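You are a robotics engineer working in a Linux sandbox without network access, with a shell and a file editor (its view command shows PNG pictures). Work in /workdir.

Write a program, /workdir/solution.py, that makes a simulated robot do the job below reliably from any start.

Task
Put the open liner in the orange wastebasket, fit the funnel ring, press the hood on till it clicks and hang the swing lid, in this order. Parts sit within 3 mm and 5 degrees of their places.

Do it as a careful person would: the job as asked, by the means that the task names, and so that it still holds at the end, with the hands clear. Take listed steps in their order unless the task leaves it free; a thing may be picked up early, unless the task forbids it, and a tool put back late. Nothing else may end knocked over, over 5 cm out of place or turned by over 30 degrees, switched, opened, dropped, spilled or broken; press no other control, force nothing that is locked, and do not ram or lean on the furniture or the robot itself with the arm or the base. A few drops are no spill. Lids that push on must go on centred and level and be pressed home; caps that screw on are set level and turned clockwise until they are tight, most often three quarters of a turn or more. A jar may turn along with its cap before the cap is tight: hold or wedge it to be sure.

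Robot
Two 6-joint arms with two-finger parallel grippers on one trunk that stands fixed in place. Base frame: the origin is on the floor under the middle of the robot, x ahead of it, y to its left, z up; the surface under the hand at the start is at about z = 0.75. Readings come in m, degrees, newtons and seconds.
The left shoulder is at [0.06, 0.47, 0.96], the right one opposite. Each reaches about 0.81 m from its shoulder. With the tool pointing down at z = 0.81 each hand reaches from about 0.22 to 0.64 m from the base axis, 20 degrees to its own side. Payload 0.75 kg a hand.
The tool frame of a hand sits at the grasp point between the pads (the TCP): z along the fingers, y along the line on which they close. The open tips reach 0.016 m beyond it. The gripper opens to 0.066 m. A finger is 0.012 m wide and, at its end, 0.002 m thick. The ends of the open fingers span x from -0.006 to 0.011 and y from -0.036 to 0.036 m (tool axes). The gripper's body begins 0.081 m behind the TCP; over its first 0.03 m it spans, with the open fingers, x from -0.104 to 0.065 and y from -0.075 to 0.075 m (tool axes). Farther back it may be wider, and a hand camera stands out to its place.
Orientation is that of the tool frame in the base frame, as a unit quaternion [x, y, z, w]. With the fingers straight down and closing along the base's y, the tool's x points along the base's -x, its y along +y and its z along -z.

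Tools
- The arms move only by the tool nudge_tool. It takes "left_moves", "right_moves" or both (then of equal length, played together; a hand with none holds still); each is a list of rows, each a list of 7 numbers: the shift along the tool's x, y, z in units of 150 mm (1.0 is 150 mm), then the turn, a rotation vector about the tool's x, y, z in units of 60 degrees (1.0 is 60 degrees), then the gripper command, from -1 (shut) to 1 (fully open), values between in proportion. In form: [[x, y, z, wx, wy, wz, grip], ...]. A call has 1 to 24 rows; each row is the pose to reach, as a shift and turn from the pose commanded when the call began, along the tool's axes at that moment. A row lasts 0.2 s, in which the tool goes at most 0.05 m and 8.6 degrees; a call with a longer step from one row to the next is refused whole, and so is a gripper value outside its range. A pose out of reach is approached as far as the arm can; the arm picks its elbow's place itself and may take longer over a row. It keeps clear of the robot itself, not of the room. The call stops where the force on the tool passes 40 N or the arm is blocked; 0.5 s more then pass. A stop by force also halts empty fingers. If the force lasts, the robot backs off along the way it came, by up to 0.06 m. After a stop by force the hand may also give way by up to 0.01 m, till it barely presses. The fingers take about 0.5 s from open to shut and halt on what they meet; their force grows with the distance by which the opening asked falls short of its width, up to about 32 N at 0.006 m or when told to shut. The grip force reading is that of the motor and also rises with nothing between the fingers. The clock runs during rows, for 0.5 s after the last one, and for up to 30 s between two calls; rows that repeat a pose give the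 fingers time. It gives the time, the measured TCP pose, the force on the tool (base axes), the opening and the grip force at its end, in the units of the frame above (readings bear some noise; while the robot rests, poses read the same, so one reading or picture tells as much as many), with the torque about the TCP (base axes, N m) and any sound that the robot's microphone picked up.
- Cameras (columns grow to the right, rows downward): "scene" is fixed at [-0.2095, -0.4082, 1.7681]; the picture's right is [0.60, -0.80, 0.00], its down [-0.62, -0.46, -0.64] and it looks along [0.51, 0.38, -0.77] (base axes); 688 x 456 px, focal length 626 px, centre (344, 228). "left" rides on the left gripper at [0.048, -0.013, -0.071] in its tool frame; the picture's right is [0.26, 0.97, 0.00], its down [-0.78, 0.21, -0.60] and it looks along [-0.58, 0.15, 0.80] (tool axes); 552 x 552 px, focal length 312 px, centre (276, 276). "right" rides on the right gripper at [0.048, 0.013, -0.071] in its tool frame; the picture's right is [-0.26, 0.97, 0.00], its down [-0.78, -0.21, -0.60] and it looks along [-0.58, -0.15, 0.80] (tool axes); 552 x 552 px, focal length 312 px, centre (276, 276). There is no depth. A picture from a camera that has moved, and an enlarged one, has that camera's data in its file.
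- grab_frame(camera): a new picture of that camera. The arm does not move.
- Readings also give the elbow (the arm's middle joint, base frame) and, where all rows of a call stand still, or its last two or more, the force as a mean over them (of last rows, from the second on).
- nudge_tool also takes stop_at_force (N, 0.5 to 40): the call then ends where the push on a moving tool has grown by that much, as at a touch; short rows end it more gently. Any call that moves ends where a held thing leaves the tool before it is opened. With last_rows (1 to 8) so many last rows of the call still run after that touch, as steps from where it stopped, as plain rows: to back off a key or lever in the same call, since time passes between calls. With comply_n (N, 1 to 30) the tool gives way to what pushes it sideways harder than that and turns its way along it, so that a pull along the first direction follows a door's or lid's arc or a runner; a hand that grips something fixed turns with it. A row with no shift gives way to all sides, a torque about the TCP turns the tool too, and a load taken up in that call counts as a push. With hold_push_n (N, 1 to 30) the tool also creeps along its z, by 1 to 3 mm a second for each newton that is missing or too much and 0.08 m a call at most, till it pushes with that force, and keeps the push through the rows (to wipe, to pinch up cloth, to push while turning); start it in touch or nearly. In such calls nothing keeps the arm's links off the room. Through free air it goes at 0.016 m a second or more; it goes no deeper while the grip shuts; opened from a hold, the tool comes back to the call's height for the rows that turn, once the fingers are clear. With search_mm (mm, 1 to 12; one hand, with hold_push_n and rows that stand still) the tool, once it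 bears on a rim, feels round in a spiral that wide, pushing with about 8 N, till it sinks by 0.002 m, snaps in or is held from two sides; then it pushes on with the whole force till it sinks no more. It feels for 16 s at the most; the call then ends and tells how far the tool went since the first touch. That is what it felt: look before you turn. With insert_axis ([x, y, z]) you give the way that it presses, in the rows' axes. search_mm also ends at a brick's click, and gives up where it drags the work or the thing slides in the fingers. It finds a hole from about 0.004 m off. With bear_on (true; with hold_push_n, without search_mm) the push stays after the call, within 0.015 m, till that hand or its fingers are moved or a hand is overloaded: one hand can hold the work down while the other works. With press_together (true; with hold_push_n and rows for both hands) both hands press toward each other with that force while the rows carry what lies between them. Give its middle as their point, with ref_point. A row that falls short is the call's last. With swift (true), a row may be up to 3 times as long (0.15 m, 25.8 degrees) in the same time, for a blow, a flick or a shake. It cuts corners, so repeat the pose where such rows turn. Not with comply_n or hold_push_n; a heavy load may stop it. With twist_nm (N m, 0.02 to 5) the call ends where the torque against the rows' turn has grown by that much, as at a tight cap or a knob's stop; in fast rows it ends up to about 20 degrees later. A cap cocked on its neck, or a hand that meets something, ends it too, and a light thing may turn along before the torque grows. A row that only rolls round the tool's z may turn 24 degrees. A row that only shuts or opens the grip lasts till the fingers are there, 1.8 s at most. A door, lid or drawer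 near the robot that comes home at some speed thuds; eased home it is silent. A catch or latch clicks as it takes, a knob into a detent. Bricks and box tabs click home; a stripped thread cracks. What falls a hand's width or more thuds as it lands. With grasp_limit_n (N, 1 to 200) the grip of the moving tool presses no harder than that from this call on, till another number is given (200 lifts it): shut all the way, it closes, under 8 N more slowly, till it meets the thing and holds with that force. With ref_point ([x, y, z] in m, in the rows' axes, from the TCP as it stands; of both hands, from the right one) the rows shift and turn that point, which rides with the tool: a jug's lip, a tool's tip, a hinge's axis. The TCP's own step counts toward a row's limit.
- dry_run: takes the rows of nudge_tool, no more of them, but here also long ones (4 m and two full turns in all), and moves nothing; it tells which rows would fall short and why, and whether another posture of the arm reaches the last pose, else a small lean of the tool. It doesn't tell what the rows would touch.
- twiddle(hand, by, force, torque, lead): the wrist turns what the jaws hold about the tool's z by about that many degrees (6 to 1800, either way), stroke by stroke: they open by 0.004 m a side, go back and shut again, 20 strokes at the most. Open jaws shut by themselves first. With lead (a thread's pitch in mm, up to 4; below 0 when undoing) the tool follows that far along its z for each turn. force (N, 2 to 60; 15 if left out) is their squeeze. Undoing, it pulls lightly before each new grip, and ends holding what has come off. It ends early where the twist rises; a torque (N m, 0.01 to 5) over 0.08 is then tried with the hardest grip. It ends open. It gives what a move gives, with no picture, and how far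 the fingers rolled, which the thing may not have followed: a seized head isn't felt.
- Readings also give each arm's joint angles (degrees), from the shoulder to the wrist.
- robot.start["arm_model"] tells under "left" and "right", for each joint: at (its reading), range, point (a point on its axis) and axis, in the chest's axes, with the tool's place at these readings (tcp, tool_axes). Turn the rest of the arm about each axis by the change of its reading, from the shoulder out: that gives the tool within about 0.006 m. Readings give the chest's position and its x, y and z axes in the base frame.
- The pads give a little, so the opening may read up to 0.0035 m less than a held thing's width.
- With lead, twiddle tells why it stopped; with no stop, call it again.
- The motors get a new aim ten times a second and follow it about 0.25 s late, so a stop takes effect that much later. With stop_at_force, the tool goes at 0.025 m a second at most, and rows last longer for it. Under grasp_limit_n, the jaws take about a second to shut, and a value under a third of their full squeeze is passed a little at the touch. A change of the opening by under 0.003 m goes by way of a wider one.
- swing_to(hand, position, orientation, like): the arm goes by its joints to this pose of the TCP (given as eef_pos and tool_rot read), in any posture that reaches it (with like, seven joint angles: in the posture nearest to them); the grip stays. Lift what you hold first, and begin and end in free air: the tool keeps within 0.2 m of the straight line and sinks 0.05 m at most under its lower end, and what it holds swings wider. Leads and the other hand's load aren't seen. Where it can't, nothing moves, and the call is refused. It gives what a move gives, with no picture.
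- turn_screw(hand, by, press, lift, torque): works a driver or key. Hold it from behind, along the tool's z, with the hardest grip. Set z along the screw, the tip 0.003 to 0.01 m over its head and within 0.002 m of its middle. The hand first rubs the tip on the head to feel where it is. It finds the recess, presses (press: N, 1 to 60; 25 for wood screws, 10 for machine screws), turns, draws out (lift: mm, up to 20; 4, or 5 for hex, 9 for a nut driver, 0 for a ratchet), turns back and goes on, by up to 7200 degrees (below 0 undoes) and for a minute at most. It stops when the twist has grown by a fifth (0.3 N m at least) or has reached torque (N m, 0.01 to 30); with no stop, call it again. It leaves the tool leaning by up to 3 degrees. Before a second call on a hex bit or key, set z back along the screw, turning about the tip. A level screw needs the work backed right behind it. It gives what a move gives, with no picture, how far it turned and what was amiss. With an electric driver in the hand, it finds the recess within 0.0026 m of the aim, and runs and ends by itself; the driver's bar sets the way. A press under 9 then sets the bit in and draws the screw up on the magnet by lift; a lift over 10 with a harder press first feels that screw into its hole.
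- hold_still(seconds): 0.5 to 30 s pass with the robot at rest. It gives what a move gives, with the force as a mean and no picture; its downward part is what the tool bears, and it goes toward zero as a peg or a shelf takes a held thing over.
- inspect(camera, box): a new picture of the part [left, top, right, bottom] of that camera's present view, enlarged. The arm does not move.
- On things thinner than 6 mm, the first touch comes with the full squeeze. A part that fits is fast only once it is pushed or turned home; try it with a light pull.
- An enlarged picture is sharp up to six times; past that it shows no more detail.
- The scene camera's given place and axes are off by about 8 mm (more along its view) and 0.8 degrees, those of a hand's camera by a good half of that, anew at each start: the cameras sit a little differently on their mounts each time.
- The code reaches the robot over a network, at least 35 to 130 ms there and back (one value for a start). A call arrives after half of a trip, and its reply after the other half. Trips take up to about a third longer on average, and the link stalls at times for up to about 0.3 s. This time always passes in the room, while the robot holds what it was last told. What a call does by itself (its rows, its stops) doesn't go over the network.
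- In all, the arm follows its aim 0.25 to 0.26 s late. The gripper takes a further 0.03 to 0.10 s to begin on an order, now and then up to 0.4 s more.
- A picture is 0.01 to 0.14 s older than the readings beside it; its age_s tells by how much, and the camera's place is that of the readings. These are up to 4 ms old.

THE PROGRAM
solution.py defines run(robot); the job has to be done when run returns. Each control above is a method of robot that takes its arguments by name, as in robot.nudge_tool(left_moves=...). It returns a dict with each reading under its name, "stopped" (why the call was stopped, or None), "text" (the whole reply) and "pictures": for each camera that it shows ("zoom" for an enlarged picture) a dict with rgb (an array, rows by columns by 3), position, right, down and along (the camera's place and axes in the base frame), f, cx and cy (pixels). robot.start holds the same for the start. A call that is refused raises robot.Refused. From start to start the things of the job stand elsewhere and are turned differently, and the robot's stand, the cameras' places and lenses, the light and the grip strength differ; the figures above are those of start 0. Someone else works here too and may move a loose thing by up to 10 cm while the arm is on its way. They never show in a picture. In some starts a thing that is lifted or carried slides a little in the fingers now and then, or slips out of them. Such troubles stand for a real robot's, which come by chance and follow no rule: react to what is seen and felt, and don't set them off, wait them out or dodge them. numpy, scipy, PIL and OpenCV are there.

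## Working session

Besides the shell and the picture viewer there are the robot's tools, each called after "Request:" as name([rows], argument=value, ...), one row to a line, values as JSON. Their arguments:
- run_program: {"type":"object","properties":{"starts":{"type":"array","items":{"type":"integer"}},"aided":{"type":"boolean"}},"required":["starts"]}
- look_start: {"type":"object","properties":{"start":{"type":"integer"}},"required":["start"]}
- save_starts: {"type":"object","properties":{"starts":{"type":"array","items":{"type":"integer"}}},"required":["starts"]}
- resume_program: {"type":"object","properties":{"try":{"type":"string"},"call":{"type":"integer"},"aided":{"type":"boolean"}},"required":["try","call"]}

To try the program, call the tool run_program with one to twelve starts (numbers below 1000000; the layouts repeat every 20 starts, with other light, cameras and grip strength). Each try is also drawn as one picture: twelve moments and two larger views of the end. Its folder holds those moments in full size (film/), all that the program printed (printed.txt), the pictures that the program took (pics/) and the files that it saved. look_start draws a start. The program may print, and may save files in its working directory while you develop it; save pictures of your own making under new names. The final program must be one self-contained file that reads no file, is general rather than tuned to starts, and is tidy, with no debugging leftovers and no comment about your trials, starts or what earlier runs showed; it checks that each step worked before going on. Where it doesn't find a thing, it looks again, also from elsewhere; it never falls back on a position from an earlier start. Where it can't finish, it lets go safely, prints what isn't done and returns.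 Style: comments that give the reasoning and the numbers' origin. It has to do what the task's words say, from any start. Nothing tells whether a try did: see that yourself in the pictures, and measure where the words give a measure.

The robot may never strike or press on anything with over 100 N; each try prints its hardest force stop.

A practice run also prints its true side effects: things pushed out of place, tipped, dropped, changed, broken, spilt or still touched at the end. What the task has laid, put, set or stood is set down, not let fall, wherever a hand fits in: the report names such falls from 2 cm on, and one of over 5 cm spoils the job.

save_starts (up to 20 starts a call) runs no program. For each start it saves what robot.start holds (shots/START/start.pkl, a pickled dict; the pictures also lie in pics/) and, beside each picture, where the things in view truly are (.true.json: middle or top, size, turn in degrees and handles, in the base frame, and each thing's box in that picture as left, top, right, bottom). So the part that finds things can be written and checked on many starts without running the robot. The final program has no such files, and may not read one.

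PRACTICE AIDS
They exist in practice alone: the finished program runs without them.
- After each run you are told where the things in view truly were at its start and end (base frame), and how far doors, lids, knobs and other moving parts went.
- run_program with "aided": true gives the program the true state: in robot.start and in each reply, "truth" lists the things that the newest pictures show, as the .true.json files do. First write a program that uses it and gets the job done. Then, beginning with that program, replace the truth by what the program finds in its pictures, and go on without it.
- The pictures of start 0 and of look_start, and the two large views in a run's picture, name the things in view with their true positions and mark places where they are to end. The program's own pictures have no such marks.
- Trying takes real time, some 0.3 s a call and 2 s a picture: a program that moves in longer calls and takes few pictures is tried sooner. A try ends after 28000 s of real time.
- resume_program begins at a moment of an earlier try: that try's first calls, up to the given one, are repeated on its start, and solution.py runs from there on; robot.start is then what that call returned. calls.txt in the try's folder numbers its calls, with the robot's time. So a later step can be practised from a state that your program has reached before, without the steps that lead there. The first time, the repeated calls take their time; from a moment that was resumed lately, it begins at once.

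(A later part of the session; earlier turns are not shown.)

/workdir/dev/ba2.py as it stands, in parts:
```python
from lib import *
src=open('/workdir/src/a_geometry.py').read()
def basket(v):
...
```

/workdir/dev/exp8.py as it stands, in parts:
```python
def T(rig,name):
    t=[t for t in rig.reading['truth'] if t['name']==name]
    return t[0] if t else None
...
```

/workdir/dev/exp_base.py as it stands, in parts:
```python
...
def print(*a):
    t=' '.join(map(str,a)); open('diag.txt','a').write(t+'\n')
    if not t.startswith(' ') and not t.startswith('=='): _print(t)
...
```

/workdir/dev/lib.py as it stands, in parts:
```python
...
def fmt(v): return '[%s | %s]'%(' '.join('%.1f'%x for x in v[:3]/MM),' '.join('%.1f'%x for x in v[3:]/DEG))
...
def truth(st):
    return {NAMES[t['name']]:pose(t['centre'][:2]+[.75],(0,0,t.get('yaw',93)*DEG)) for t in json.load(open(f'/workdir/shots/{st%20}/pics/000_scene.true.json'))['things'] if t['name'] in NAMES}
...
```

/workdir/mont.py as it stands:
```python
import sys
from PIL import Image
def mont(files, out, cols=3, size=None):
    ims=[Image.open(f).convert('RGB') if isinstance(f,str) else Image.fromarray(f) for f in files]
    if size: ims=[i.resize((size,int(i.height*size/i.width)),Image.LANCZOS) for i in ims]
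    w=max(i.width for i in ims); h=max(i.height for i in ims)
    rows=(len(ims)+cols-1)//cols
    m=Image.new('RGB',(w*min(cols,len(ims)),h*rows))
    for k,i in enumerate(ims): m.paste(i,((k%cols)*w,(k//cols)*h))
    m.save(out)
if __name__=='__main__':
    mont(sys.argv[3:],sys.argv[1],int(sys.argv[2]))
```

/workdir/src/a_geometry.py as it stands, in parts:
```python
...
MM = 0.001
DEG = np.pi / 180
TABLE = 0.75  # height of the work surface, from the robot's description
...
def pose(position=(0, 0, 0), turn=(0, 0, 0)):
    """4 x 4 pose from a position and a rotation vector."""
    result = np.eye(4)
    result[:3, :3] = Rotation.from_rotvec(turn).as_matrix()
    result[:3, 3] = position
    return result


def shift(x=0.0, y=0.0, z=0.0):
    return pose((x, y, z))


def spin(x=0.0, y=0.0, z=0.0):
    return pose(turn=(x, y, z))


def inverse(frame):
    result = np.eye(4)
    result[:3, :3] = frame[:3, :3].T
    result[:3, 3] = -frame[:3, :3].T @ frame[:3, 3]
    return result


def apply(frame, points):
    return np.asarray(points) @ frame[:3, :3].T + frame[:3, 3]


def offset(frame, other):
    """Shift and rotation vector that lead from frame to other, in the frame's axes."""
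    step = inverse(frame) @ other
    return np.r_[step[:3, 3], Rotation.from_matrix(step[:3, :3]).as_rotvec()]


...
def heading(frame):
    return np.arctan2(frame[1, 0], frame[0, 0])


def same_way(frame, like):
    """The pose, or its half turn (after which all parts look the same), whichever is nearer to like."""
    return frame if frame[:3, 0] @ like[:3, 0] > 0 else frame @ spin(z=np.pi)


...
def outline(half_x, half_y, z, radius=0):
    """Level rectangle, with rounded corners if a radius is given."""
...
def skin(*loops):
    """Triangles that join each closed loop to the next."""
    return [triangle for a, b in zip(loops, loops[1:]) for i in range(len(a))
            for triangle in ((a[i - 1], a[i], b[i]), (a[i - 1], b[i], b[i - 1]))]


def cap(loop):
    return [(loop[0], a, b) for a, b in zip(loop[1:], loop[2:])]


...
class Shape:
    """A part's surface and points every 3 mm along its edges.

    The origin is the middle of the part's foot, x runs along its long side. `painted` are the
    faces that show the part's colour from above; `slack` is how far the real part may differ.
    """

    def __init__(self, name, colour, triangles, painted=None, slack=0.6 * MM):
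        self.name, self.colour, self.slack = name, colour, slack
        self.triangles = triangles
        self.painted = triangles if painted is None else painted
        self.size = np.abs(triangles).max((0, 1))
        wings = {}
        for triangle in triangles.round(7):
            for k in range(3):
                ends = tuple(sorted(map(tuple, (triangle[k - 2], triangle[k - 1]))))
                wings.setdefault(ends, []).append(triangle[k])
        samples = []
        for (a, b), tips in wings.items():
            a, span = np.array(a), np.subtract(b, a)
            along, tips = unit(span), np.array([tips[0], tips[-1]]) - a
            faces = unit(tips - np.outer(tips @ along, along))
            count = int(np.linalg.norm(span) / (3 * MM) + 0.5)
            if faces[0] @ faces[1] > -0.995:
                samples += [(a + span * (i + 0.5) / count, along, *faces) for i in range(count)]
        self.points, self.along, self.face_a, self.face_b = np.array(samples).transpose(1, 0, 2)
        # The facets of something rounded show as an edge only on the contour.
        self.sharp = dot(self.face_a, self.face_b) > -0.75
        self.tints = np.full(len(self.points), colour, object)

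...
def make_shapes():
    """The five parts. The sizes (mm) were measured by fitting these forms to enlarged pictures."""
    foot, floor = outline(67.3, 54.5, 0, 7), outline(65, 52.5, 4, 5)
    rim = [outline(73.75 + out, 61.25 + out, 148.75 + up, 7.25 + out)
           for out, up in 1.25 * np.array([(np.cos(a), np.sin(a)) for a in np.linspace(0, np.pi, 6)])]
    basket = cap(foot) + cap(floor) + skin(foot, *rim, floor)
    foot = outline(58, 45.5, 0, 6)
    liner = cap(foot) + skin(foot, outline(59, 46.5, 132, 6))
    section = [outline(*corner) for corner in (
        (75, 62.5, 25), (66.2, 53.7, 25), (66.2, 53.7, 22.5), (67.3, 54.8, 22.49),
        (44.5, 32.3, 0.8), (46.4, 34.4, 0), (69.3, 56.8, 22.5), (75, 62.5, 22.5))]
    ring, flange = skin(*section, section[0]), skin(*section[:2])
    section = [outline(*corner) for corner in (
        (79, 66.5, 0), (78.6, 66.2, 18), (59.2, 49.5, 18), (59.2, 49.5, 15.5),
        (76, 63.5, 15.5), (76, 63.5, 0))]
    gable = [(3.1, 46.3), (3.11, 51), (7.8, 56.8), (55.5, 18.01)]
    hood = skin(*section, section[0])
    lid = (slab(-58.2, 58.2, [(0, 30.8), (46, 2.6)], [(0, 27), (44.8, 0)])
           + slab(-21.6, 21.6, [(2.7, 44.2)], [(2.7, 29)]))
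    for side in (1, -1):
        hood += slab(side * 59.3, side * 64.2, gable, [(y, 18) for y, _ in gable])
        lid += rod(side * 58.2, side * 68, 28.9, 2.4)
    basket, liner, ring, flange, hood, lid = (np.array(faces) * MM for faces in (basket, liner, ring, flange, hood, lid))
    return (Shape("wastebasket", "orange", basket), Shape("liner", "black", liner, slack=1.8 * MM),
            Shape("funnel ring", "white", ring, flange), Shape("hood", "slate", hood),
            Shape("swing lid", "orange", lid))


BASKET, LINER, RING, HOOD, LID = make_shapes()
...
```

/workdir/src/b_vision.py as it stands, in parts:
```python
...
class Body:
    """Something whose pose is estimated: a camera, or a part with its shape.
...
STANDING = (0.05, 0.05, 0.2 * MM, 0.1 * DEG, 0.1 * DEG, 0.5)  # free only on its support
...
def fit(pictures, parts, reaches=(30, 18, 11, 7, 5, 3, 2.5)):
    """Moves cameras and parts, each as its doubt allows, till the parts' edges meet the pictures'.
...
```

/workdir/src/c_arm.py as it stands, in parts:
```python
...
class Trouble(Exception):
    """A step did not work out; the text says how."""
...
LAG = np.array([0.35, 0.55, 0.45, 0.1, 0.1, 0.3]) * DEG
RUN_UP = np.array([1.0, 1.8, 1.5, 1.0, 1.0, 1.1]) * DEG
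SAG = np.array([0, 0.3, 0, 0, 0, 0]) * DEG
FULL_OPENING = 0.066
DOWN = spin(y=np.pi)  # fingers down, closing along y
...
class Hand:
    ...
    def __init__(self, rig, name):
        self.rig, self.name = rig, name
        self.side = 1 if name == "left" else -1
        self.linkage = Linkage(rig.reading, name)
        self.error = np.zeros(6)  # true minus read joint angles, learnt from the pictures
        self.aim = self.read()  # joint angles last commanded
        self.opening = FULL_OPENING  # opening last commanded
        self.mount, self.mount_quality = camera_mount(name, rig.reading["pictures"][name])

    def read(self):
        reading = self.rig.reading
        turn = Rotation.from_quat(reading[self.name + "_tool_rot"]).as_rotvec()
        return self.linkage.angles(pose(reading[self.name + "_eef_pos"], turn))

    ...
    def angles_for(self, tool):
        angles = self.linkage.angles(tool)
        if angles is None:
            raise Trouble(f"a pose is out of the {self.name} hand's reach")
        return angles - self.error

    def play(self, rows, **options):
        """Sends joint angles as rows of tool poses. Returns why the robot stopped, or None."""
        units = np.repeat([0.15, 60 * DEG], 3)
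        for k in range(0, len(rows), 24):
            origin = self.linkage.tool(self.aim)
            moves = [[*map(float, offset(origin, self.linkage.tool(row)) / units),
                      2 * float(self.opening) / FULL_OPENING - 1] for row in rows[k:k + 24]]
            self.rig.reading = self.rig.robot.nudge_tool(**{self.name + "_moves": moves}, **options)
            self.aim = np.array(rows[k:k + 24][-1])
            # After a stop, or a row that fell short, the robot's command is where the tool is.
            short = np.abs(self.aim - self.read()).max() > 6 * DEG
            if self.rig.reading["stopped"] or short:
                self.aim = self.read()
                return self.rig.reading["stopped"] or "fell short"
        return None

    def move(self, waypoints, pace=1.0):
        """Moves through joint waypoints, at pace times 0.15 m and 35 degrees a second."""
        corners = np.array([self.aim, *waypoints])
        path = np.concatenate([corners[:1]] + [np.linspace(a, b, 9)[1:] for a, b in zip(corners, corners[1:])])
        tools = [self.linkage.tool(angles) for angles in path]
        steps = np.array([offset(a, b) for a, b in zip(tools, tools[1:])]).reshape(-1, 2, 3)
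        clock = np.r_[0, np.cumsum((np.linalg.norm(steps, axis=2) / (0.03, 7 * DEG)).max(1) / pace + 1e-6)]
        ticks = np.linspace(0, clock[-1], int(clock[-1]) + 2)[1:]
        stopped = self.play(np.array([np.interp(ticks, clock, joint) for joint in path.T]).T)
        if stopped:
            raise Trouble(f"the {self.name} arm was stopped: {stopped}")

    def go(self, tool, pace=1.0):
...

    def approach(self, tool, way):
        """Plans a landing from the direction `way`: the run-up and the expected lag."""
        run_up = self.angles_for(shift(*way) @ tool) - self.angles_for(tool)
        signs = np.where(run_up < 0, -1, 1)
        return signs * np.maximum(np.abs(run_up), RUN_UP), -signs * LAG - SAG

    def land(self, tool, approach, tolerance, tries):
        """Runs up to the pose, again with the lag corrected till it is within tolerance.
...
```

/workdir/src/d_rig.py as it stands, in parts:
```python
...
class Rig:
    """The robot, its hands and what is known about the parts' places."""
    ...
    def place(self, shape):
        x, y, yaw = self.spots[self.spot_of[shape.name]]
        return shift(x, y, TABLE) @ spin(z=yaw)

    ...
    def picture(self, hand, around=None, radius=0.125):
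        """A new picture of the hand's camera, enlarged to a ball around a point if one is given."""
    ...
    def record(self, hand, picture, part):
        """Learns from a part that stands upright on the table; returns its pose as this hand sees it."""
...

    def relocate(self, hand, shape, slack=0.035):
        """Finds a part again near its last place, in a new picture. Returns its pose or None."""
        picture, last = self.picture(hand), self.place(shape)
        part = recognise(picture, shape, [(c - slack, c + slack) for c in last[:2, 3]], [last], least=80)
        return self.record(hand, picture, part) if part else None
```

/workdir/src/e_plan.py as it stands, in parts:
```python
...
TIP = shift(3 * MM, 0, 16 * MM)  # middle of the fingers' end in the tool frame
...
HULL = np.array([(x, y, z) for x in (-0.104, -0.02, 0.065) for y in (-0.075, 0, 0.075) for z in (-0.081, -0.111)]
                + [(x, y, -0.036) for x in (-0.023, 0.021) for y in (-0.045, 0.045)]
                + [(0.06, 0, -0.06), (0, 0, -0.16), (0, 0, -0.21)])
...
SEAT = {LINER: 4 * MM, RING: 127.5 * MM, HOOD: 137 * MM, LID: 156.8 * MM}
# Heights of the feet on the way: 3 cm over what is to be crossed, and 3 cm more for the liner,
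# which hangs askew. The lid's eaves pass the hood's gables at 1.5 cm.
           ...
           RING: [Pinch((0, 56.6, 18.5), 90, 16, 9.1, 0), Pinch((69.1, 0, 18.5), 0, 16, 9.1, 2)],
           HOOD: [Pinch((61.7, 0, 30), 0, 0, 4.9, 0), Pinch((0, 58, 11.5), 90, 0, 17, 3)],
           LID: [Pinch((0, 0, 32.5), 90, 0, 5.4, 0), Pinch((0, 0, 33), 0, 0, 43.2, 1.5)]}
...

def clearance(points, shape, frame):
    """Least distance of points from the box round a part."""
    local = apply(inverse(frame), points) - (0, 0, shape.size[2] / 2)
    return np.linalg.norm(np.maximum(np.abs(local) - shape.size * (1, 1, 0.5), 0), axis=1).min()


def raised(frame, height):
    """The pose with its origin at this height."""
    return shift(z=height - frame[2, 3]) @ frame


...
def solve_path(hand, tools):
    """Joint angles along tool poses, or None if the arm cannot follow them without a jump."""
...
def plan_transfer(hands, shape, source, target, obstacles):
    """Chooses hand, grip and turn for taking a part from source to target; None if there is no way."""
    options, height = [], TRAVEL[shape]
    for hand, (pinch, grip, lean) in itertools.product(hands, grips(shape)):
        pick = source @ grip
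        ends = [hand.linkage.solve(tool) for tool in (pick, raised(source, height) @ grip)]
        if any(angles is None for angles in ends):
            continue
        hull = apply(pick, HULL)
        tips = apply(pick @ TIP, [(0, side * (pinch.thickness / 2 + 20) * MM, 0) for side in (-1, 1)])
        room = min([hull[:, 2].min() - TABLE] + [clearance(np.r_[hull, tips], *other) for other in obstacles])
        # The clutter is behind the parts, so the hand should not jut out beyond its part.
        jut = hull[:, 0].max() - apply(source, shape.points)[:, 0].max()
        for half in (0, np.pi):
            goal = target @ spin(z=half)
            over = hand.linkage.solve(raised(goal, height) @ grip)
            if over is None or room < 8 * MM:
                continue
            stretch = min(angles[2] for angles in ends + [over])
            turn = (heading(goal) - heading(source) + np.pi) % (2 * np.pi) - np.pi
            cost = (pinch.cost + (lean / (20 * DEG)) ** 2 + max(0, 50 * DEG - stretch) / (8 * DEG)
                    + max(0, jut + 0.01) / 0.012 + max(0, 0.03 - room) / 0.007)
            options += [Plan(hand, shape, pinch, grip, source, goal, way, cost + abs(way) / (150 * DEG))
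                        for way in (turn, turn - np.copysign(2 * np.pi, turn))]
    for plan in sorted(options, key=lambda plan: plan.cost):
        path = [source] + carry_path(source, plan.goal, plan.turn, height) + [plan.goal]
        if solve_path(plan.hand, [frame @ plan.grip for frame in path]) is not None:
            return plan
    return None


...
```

```bash
cd /workdir; cp -r src src_old2; python3 - <<'E'
p='src/a_geometry.py'; s=open(p).read()
a=s.index("    foot, floor = outline(67.3"); b=s.index("    section = [outline(*corner) for corner in (\n        (75, 62.5, 25)")
s=s[:a]+'''    foot, floor = outline(67.6, 54.6, 0, 8), outline(65, 52.5, 4, 5)
    rim = [outline(73.85 + out, 61.35 + out, 148.7 + up, 7.4 + out)
           for out, up in 1.5 * np.array([(np.cos(a), np.sin(a)) for a in np.linspace(0, np.pi, 6)])]
    basket = cap(foot) + cap(floor) + skin(foot, *rim, floor)
    foot, mouth = outline(60.5, 46.8, 0, 3.5), outline(60.8, 47.5, 132, 3.5)
    liner = cap(foot) + skin(foot, mouth)
'''+s[b:]
s=s.replace('''    basket, liner, ring, flange, hood, lid = (np.array(faces) * MM for faces in (basket, liner, ring, flange, hood, lid))
    return (Shape("wastebasket", "orange", basket), Shape("liner", "black", liner, slack=1.8 * MM),
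            Shape("funnel ring", "white", ring, flange), Shape("hood", "slate", hood),
            Shape("swing lid", "orange", lid))''','''    return (Shape("wastebasket", "orange", basket), Shape("liner", "black", liner, liner + cap(mouth), slack=1.6),
            Shape("funnel ring", "white", ring, flange), Shape("hood", "slate", hood),
            Shape("swing lid", "orange", lid))''')
s=s.replace('''    faces that show the part's colour from above; `slack` is how far the real part may differ.
''','''    faces that show the part's colour from above; `slack` is how far the real part may differ.
    The arguments are in mm.
''')
s=s.replace('''painted=None, slack=0.6 * MM):
        self.name, self.colour, self.slack = name, colour, slack
        self.triangles = triangles
        self.painted = triangles if painted is None else painted
        self.size = np.abs(triangles).max((0, 1))
        wings = {}
        for triangle in triangles.round(7):''','''painted=None, slack=0.6):
        self.name, self.colour, self.slack = name, colour, slack * MM
        self.triangles, self.painted = np.array(triangles) * MM, np.array(painted or triangles) * MM
        self.size = np.abs(self.triangles).max((0, 1))
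        wings = {}
        for triangle in self.triangles.round(7):''')
s=s.replace("((0, 58, 11.5)","((0, 58, 11.5)").replace("(76, 63.5, 15.5), (76, 63.5, 0))]","(76.5, 64, 15.5), (76.5, 64, 0))]")
open(p,'w').write(s)

p='src/c_arm.py'; s=open(p).read()
s=s.replace('''            self.rig.reading = self.rig.robot.nudge_tool(**{self.name + "_moves": moves}, **options)
''','''            try:
                self.rig.reading = self.rig.robot.nudge_tool(**{self.name + "_moves": moves}, **options)
            except self.rig.robot.Refused as refusal:
                raise Trouble(f"the {self.name} arm refused a move ({refusal})") from None
''')
s=s.replace('''            if self.rig.reading["stopped"] or short:
                self.aim = self.read()
                return self.rig.reading["stopped"] or "fell short"
        return None
''','''            if self.rig.reading["stopped"] or short:
                self.aim = self.read()
                raise Trouble(f"the {self.name} arm stopped ({self.rig.reading['stopped'] or 'out of reach'})")
''')
s=s.replace('"""Sends joint angles as rows of tool poses. Returns why the robot stopped, or None."""','"""Sends joint angles as rows of tool poses."""')
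s=s.replace('''        stopped = self.play(np.array([np.interp(ticks, clock, joint) for joint in path.T]).T)
        if stopped:
            raise Trouble(f"the {self.name} arm was stopped: {stopped}")
''','''        self.play(np.array([np.interp(ticks, clock, joint) for joint in path.T]).T)
''')
a=s.index("    def approach(self")
s=s[:a]+'''    def land(self, tool, way, tolerance=1 * MM, tries=3, sway=1.0):
        """Runs up to a pose from `way` (a step in joint angles, or the pose it leads to), and again
        with the lag corrected till the hand is within tolerance. Height counts half.

        `sway` shortens the run-up of the joints that move the hand sideways, where room is short.
        """
        goal = self.angles_for(tool)
        run_up = self.angles_for(way) - goal
        self.course = np.where(run_up > 0, -1, 1)
        run_up = -self.course * np.maximum(np.abs(run_up), RUN_UP * (sway, 1, 1, sway, sway, sway))
        lag = self.course * LAG - SAG
        for attempt in range(tries):
            if np.abs(self.aim - goal).max() > 2 * np.abs(run_up).max():
                self.move([goal + lag + run_up], 0.5)
            start, top = self.aim, goal + lag + run_up
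            self.play([(start + top) / 2, top] + [goal + lag + run_up * s for s in (1, 0.8, 0.6, 0.4, 0.2, 0, 0)])
            lag += np.clip(goal - self.read(), -DEG, DEG) * (1 if attempt == 0 else 0.5)
            if np.linalg.norm((self.tool() - tool)[:3, 3] * (1, 1, 0.5)) < tolerance:
                break

    def follow(self, tools, pace=0.1):
        """Goes on from a landing through some poses. A joint keeps its lag unless it turns back."""
        last, lag, waypoints = self.read(), self.aim - self.read(), []
        for tool in tools:
            goal = self.angles_for(tool)
            course = np.where(np.abs(goal - last) > 0.2 * DEG, np.sign(goal - last), self.course)
            lag = lag + (course - self.course) * LAG
            waypoints += [last + lag, goal + lag]
            last, self.course = goal, course
        self.move(waypoints, pace)
'''
s=s.replace('''        """Runs up to a pose from `way` (a step in joint angles, or the pose it leads to), and again
        with the lag corrected till the hand is within tolerance. Height counts half.
''','''        """Runs up to a pose from the pose `way`, and again with the lag corrected till the hand
        is within tolerance. Height counts half, since it is less critical.
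''')
s=s.replace('''        self.opening = FULL_OPENING  # opening last commanded
''','''        self.course = np.ones(6)  # the way in which each joint last slid in a precise move
        self.opening = FULL_OPENING  # opening last commanded
''')
open(p,'w').write(s)

p='src/d_rig.py'; s=open(p).read()
a=s.index("    def relocate(self")
s=s[:a]+'''    def relocate(self, hand, shape, picture):
        """Fits a part that should stand near its last place to the picture, and learns from that.

        Returns its pose as this hand sees it; the picture's camera is left to go with that pose.
        """
        last, camera, fits = self.place(shape), picture.camera.pose, []
        for x, y in ((0, 0), (1, 0), (-1, 0), (0, 1), (0, -1)):
            picture.camera.pose, part = camera, Body(last @ shift(0.01 * x, 0.01 * y), STANDING, shape)
            fit([picture], [part])
            support, count = picture.support(part)
            print("  relocate %.2f/%d" % (support, count), fmt(offset(last, part.pose)))  #D
            fits.append((support * (count > 60), part, picture.camera.pose))
            if fits[-1][0] > 0.85:
                break
        support, part, picture.camera.pose = max(fits, key=lambda entry: entry[0])
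        if support < 0.68 or np.abs(offset(last, part.pose)[:2]).max() > 0.025:
            raise Trouble(f"the {shape.name} is not where it was")
        return same_way(self.record(hand, picture, part), last)
'''
open(p,'w').write(s)

p='src/e_plan.py'; s=open(p).read()
a=s.index("# Heights of the feet on the way"); b=s.index("def clearance")
s=s[:a]+'''# Heights of the feet on the way: 3 cm over what is to be crossed; the ring droops by up to 5 cm.
TRAVEL = {LINER: 0.935, RING: 0.975, HOOD: 0.94, LID: 0.965}
LOOK_BACK = shift(z=-0.11)  # from here the hand's camera shows the whole part that it is about to grip

# A pinch: where the fingers' end goes (mm, part frame), the heading along which they close, their
# slant from the vertical, the thickness between them (mm), and a cost for being less firm.
Pinch = collections.namedtuple("Pinch", "point closing slant thickness cost")
# A plan: `grip` is the tool in the part's frame, `turn` the part's turn from source to goal.
Plan = collections.namedtuple("Plan", "hand shape pinch grip source goal turn cost")


def pinches(shape, lean):
    """The ways to pinch a part. The hand may lean along the pinched wall, since the pads stay flat."""
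    if shape is LINER:
        # Pinched in the middle of a wall, the liner bends and hangs 20 degrees askew; next to a corner
        # it hangs nearly straight. A hand that leans over the corner has to stay farther from it.
        for side in (1, -1):
            gap = 12 + 22 * max(0, np.tan(side * lean))
            yield Pinch((side * (60.8 - gap), 46.8, 120), 90, 0, 1.5, (gap - 12) / 3)
            yield Pinch((60.1, -side * (47.5 - gap), 120), 0, 0, 1.5, (gap - 12) / 3 + 1)
    elif shape is RING:
        # The slope leaves upright fingers only 3 mm of the flange. Slanted ones get deep enough
        # for the outer one to prop up the funnel, once the ring has drooped to 51 to 58 degrees.
        for (slant, depth), along in itertools.product(((40, 16), (35, 13.5), (30, 11)), (0, -20, 20)):
            inward, z = depth * np.sin(slant * DEG), 23.75 - depth * np.cos(slant * DEG)
            cost = (40 - slant) / 4 + abs(along) / 8
            yield Pinch((along, 58.1 - inward, z), 90, slant, 7, cost)
            yield Pinch((70.6 - inward, along, z), 0, slant, 7, cost + 0.5)
    elif shape is HOOD:
        yield Pinch((61.7, 0, 30), 0, 0, 4.9, 0)  # a gable
    else:
        yield Pinch((0, 0, 32.5), 90, 0, 5.4, 0)  # the tab, across
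        yield Pinch((0, 0, 33), 0, 0, 43.2, 2)  # and along


def grips(shape):
    """Pinches, their tool poses in the part's frame and their leans."""
    for lean, half, flip in itertools.product(np.arange(-56, 57, 8) * DEG, (0, np.pi), (0, np.pi)):
        for pinch in pinches(shape, lean):
            wall = spin(z=half) @ shift(*np.multiply(pinch.point, MM)) @ spin(z=(pinch.closing - 90) * DEG)
            yield pinch, wall @ spin(x=-pinch.slant * DEG) @ spin(y=lean) @ spin(z=flip) @ DOWN @ inverse(TIP), abs(lean)


'''+s[b:]
a=s.index("    options, height = [], TRAVEL[shape]"); b=s.index("    for plan in sorted(options")
s=s[:a]+'''    options, height = [], TRAVEL[shape]
    for hand, (pinch, grip, lean) in itertools.product(hands, grips(shape)):
        pick = source @ grip
        ends = solve_path(hand, [pick @ LOOK_BACK, pick, raised(source, height) @ grip])
        if ends is None:
            continue
        hull = apply(pick, HULL)
        tips = apply(pick @ TIP, [(0, side * (pinch.thickness / 2 + 20) * MM, 0) for side in (-1, 1)])
        around = np.r_[hull, tips, apply(pick @ LOOK_BACK, HULL)]
        room = min([hull[:, 2].min() - TABLE] + [clearance(around, *other) for other in obstacles])
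        # The clutter is behind the parts, so the hand should not jut out beyond its part.
        jut = hull[:, 0].max() - apply(source, shape.points)[:, 0].max()
        grazing = max(0, (pick @ hand.mount)[2, 2] + 0.65)  # the camera should look down on the part
        for half in (0, np.pi):
            goal = target @ spin(z=half)
            over = solve_path(hand, [raised(goal, height) @ grip, goal @ grip])
            # An elbow bent by 28 degrees leaves 2 cm of reach for lining the part up.
            if over is None or room < 8 * MM or over[:, 2].min() < hand.linkage.crank + 28 * DEG:
                continue
            stretch = np.r_[ends, over][:, 2].min()
            turn = (heading(goal) - heading(source) + np.pi) % (2 * np.pi) - np.pi
            cost = (pinch.cost + (lean / (22 * DEG)) ** 2 + max(0, 55 * DEG - stretch) / (8 * DEG) + 12 * grazing
                    + max(0, jut + 0.01) / 0.012 + max(0, 0.03 - room) / 0.007)
            options += [Plan(hand, shape, pinch, grip, source, goal, way, cost + abs(way) / (150 * DEG))
                        for way in (turn, turn - np.copysign(2 * np.pi, turn))]
'''+s[b:]
open(p,'w').write(s)
E
cat > dev/t_plan.py <<'E'
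from lib import *
import time
class F: pass
def fake(st):
    r=F(); r.start=pickle.load(open(f'/workdir/shots/{st}/start.pkl','rb')); return Rig(r)
def desc(p):
    if p is None: return 'NONE'
    W=spin(z=(p.pinch.closing-90)*DEG)[:3,0]
    return '%s %d,%d/%d l%2.0f t%4.0f c%.0f'%(p.hand.name[0],*p.pinch.point[:2],p.pinch.slant,np.arcsin(abs(p.grip[:3,2]@W))/DEG,p.turn/DEG,p.cost)
if __name__=='__main__':
  for st in range(20):
    rig=fake(st); T=truth(st); out=[]; t=time.time()
    for k,sh in enumerate((LINER,RING,HOOD,LID)):
        obst=[(o,T[o]) for o in (BASKET,)+(LINER,RING,HOOD,LID)[k+1:]]
        out.append('%-28s'%desc(plan_transfer(rig.hands,sh,T[sh],T[BASKET]@shift(z=SEAT[sh]),obst)))
    print('%2d'%st,*out,'%.1fs'%(time.time()-t))
E
cd dev; python3 t_plan.py
```

```text
 0 l 45,46/0 l 8 t  -3 c1       r 0,47/40 l 8 t  26 c4       r 61,0/0 l 8 t-183 c4        l 0,0/0 l24 t -80 c6         0.7s
 1 l 45,46/0 l 8 t  31 c2       r 20,52/30 l 8 t -55 c9      r 61,0/0 l16 t 133 c2        l 0,0/0 l16 t  39 c5         0.9s
 2 l -48,46/0 l48 t  -3 c5      r 0,47/40 l 0 t  29 c4       r 61,0/0 l 8 t  24 c0        l 0,0/0 l48 t  98 c18        0.7s
 3 l -24,46/0 l48 t  66 c28     r 65,0/30 l 0 t -19 c4       r 61,0/0 l 8 t  32 c0        NONE                         0.5s
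 4 r -35,46/0 l32 t -95 c14     r 62,0/35 l 8 t   0 c3       r 61,0/0 l 0 t  17 c0        l 0,0/0 l40 t  84 c18        0.8s
 5 l 30,46/0 l40 t  39 c16      r 60,0/40 l16 t  12 c12      r 61,0/0 l16 t  51 c2        l 0,0/0 l40 t  34 c12        0.5s
 6 l 30,46/0 l40 t  18 c11      r 0,50/35 l 0 t  14 c4       NONE                         l 0,0/0 l48 t  15 c10        0.5s
 7 l -48,46/0 l48 t  -1 c7      r 65,0/30 l24 t -46 c15      r 61,0/0 l 0 t  72 c0        l 0,0/0 l40 t   3 c7         0.6s
 8 l 45,46/0 l 8 t -25 c2       r 65,0/30 l 8 t  46 c3       r 61,0/0 l16 t  37 c2        l 0,0/0 l24 t-113 c5         0.7s
 9 l -45,46/0 l 8 t-107 c3      r 0,47/40 l 0 t  77 c3       r 61,0/0 l24 t -23 c1        l 0,0/0 l16 t-301 c6         0.7s
10 l -45,46/0 l 8 t-124 c4      r 62,20/35 l 8 t -11 c8      r 61,0/0 l16 t -17 c1        l 0,0/0 l16 t  53 c6         0.7s
11 l 48,46/0 l 0 t  11 c0       r 65,0/30 l 0 t  99 c5       r 61,0/0 l16 t  13 c1        l 0,0/0 l16 t  11 c4         0.7s
12 l 60,-25/0 l24 t -82 c9      r 0,47/40 l16 t -13 c12      r 61,0/0 l 0 t  45 c0        l 0,0/0 l32 t  32 c10        0.8s
13 r -42,46/0 l16 t -82 c6      r 0,50/35 l16 t -26 c14      r 61,0/0 l 0 t  32 c0        l 0,0/0 l40 t   9 c7         0.8s
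14 l 60,-29/0 l16 t -81 c7      r 0,52/30 l 0 t 123 c4       r 61,0/0 l16 t 100 c4        l 0,0/0 l48 t -82 c12        0.6s
15 r -39,46/0 l24 t-107 c12     r 62,0/35 l 8 t -12 c5       r 61,0/0 l 0 t -69 c0        l 0,0/0 l56 t -98 c19        0.7s
16 l 48,46/0 l 0 t -37 c0       r 62,0/35 l 0 t  70 c3       r 61,0/0 l 0 t  50 c0        l 0,0/0 l 0 t  55 c1         0.8s
17 l 60,-25/0 l24 t -73 c8      r 62,-20/35 l 0 t -54 c7     NONE                         l 0,0/0 l32 t  21 c6         0.7s
18 l -30,46/0 l40 t  72 c23     r 0,50/35 l 0 t  98 c3       r 61,0/0 l16 t -18 c1        l 0,0/0 l48 t  67 c16        0.7s
19 l 42,46/0 l16 t -17 c4       r 62,0/35 l16 t 115 c8       r 61,0/0 l 0 t 135 c1        l 0,0/0 l32 t -34 c5         0.9s
```

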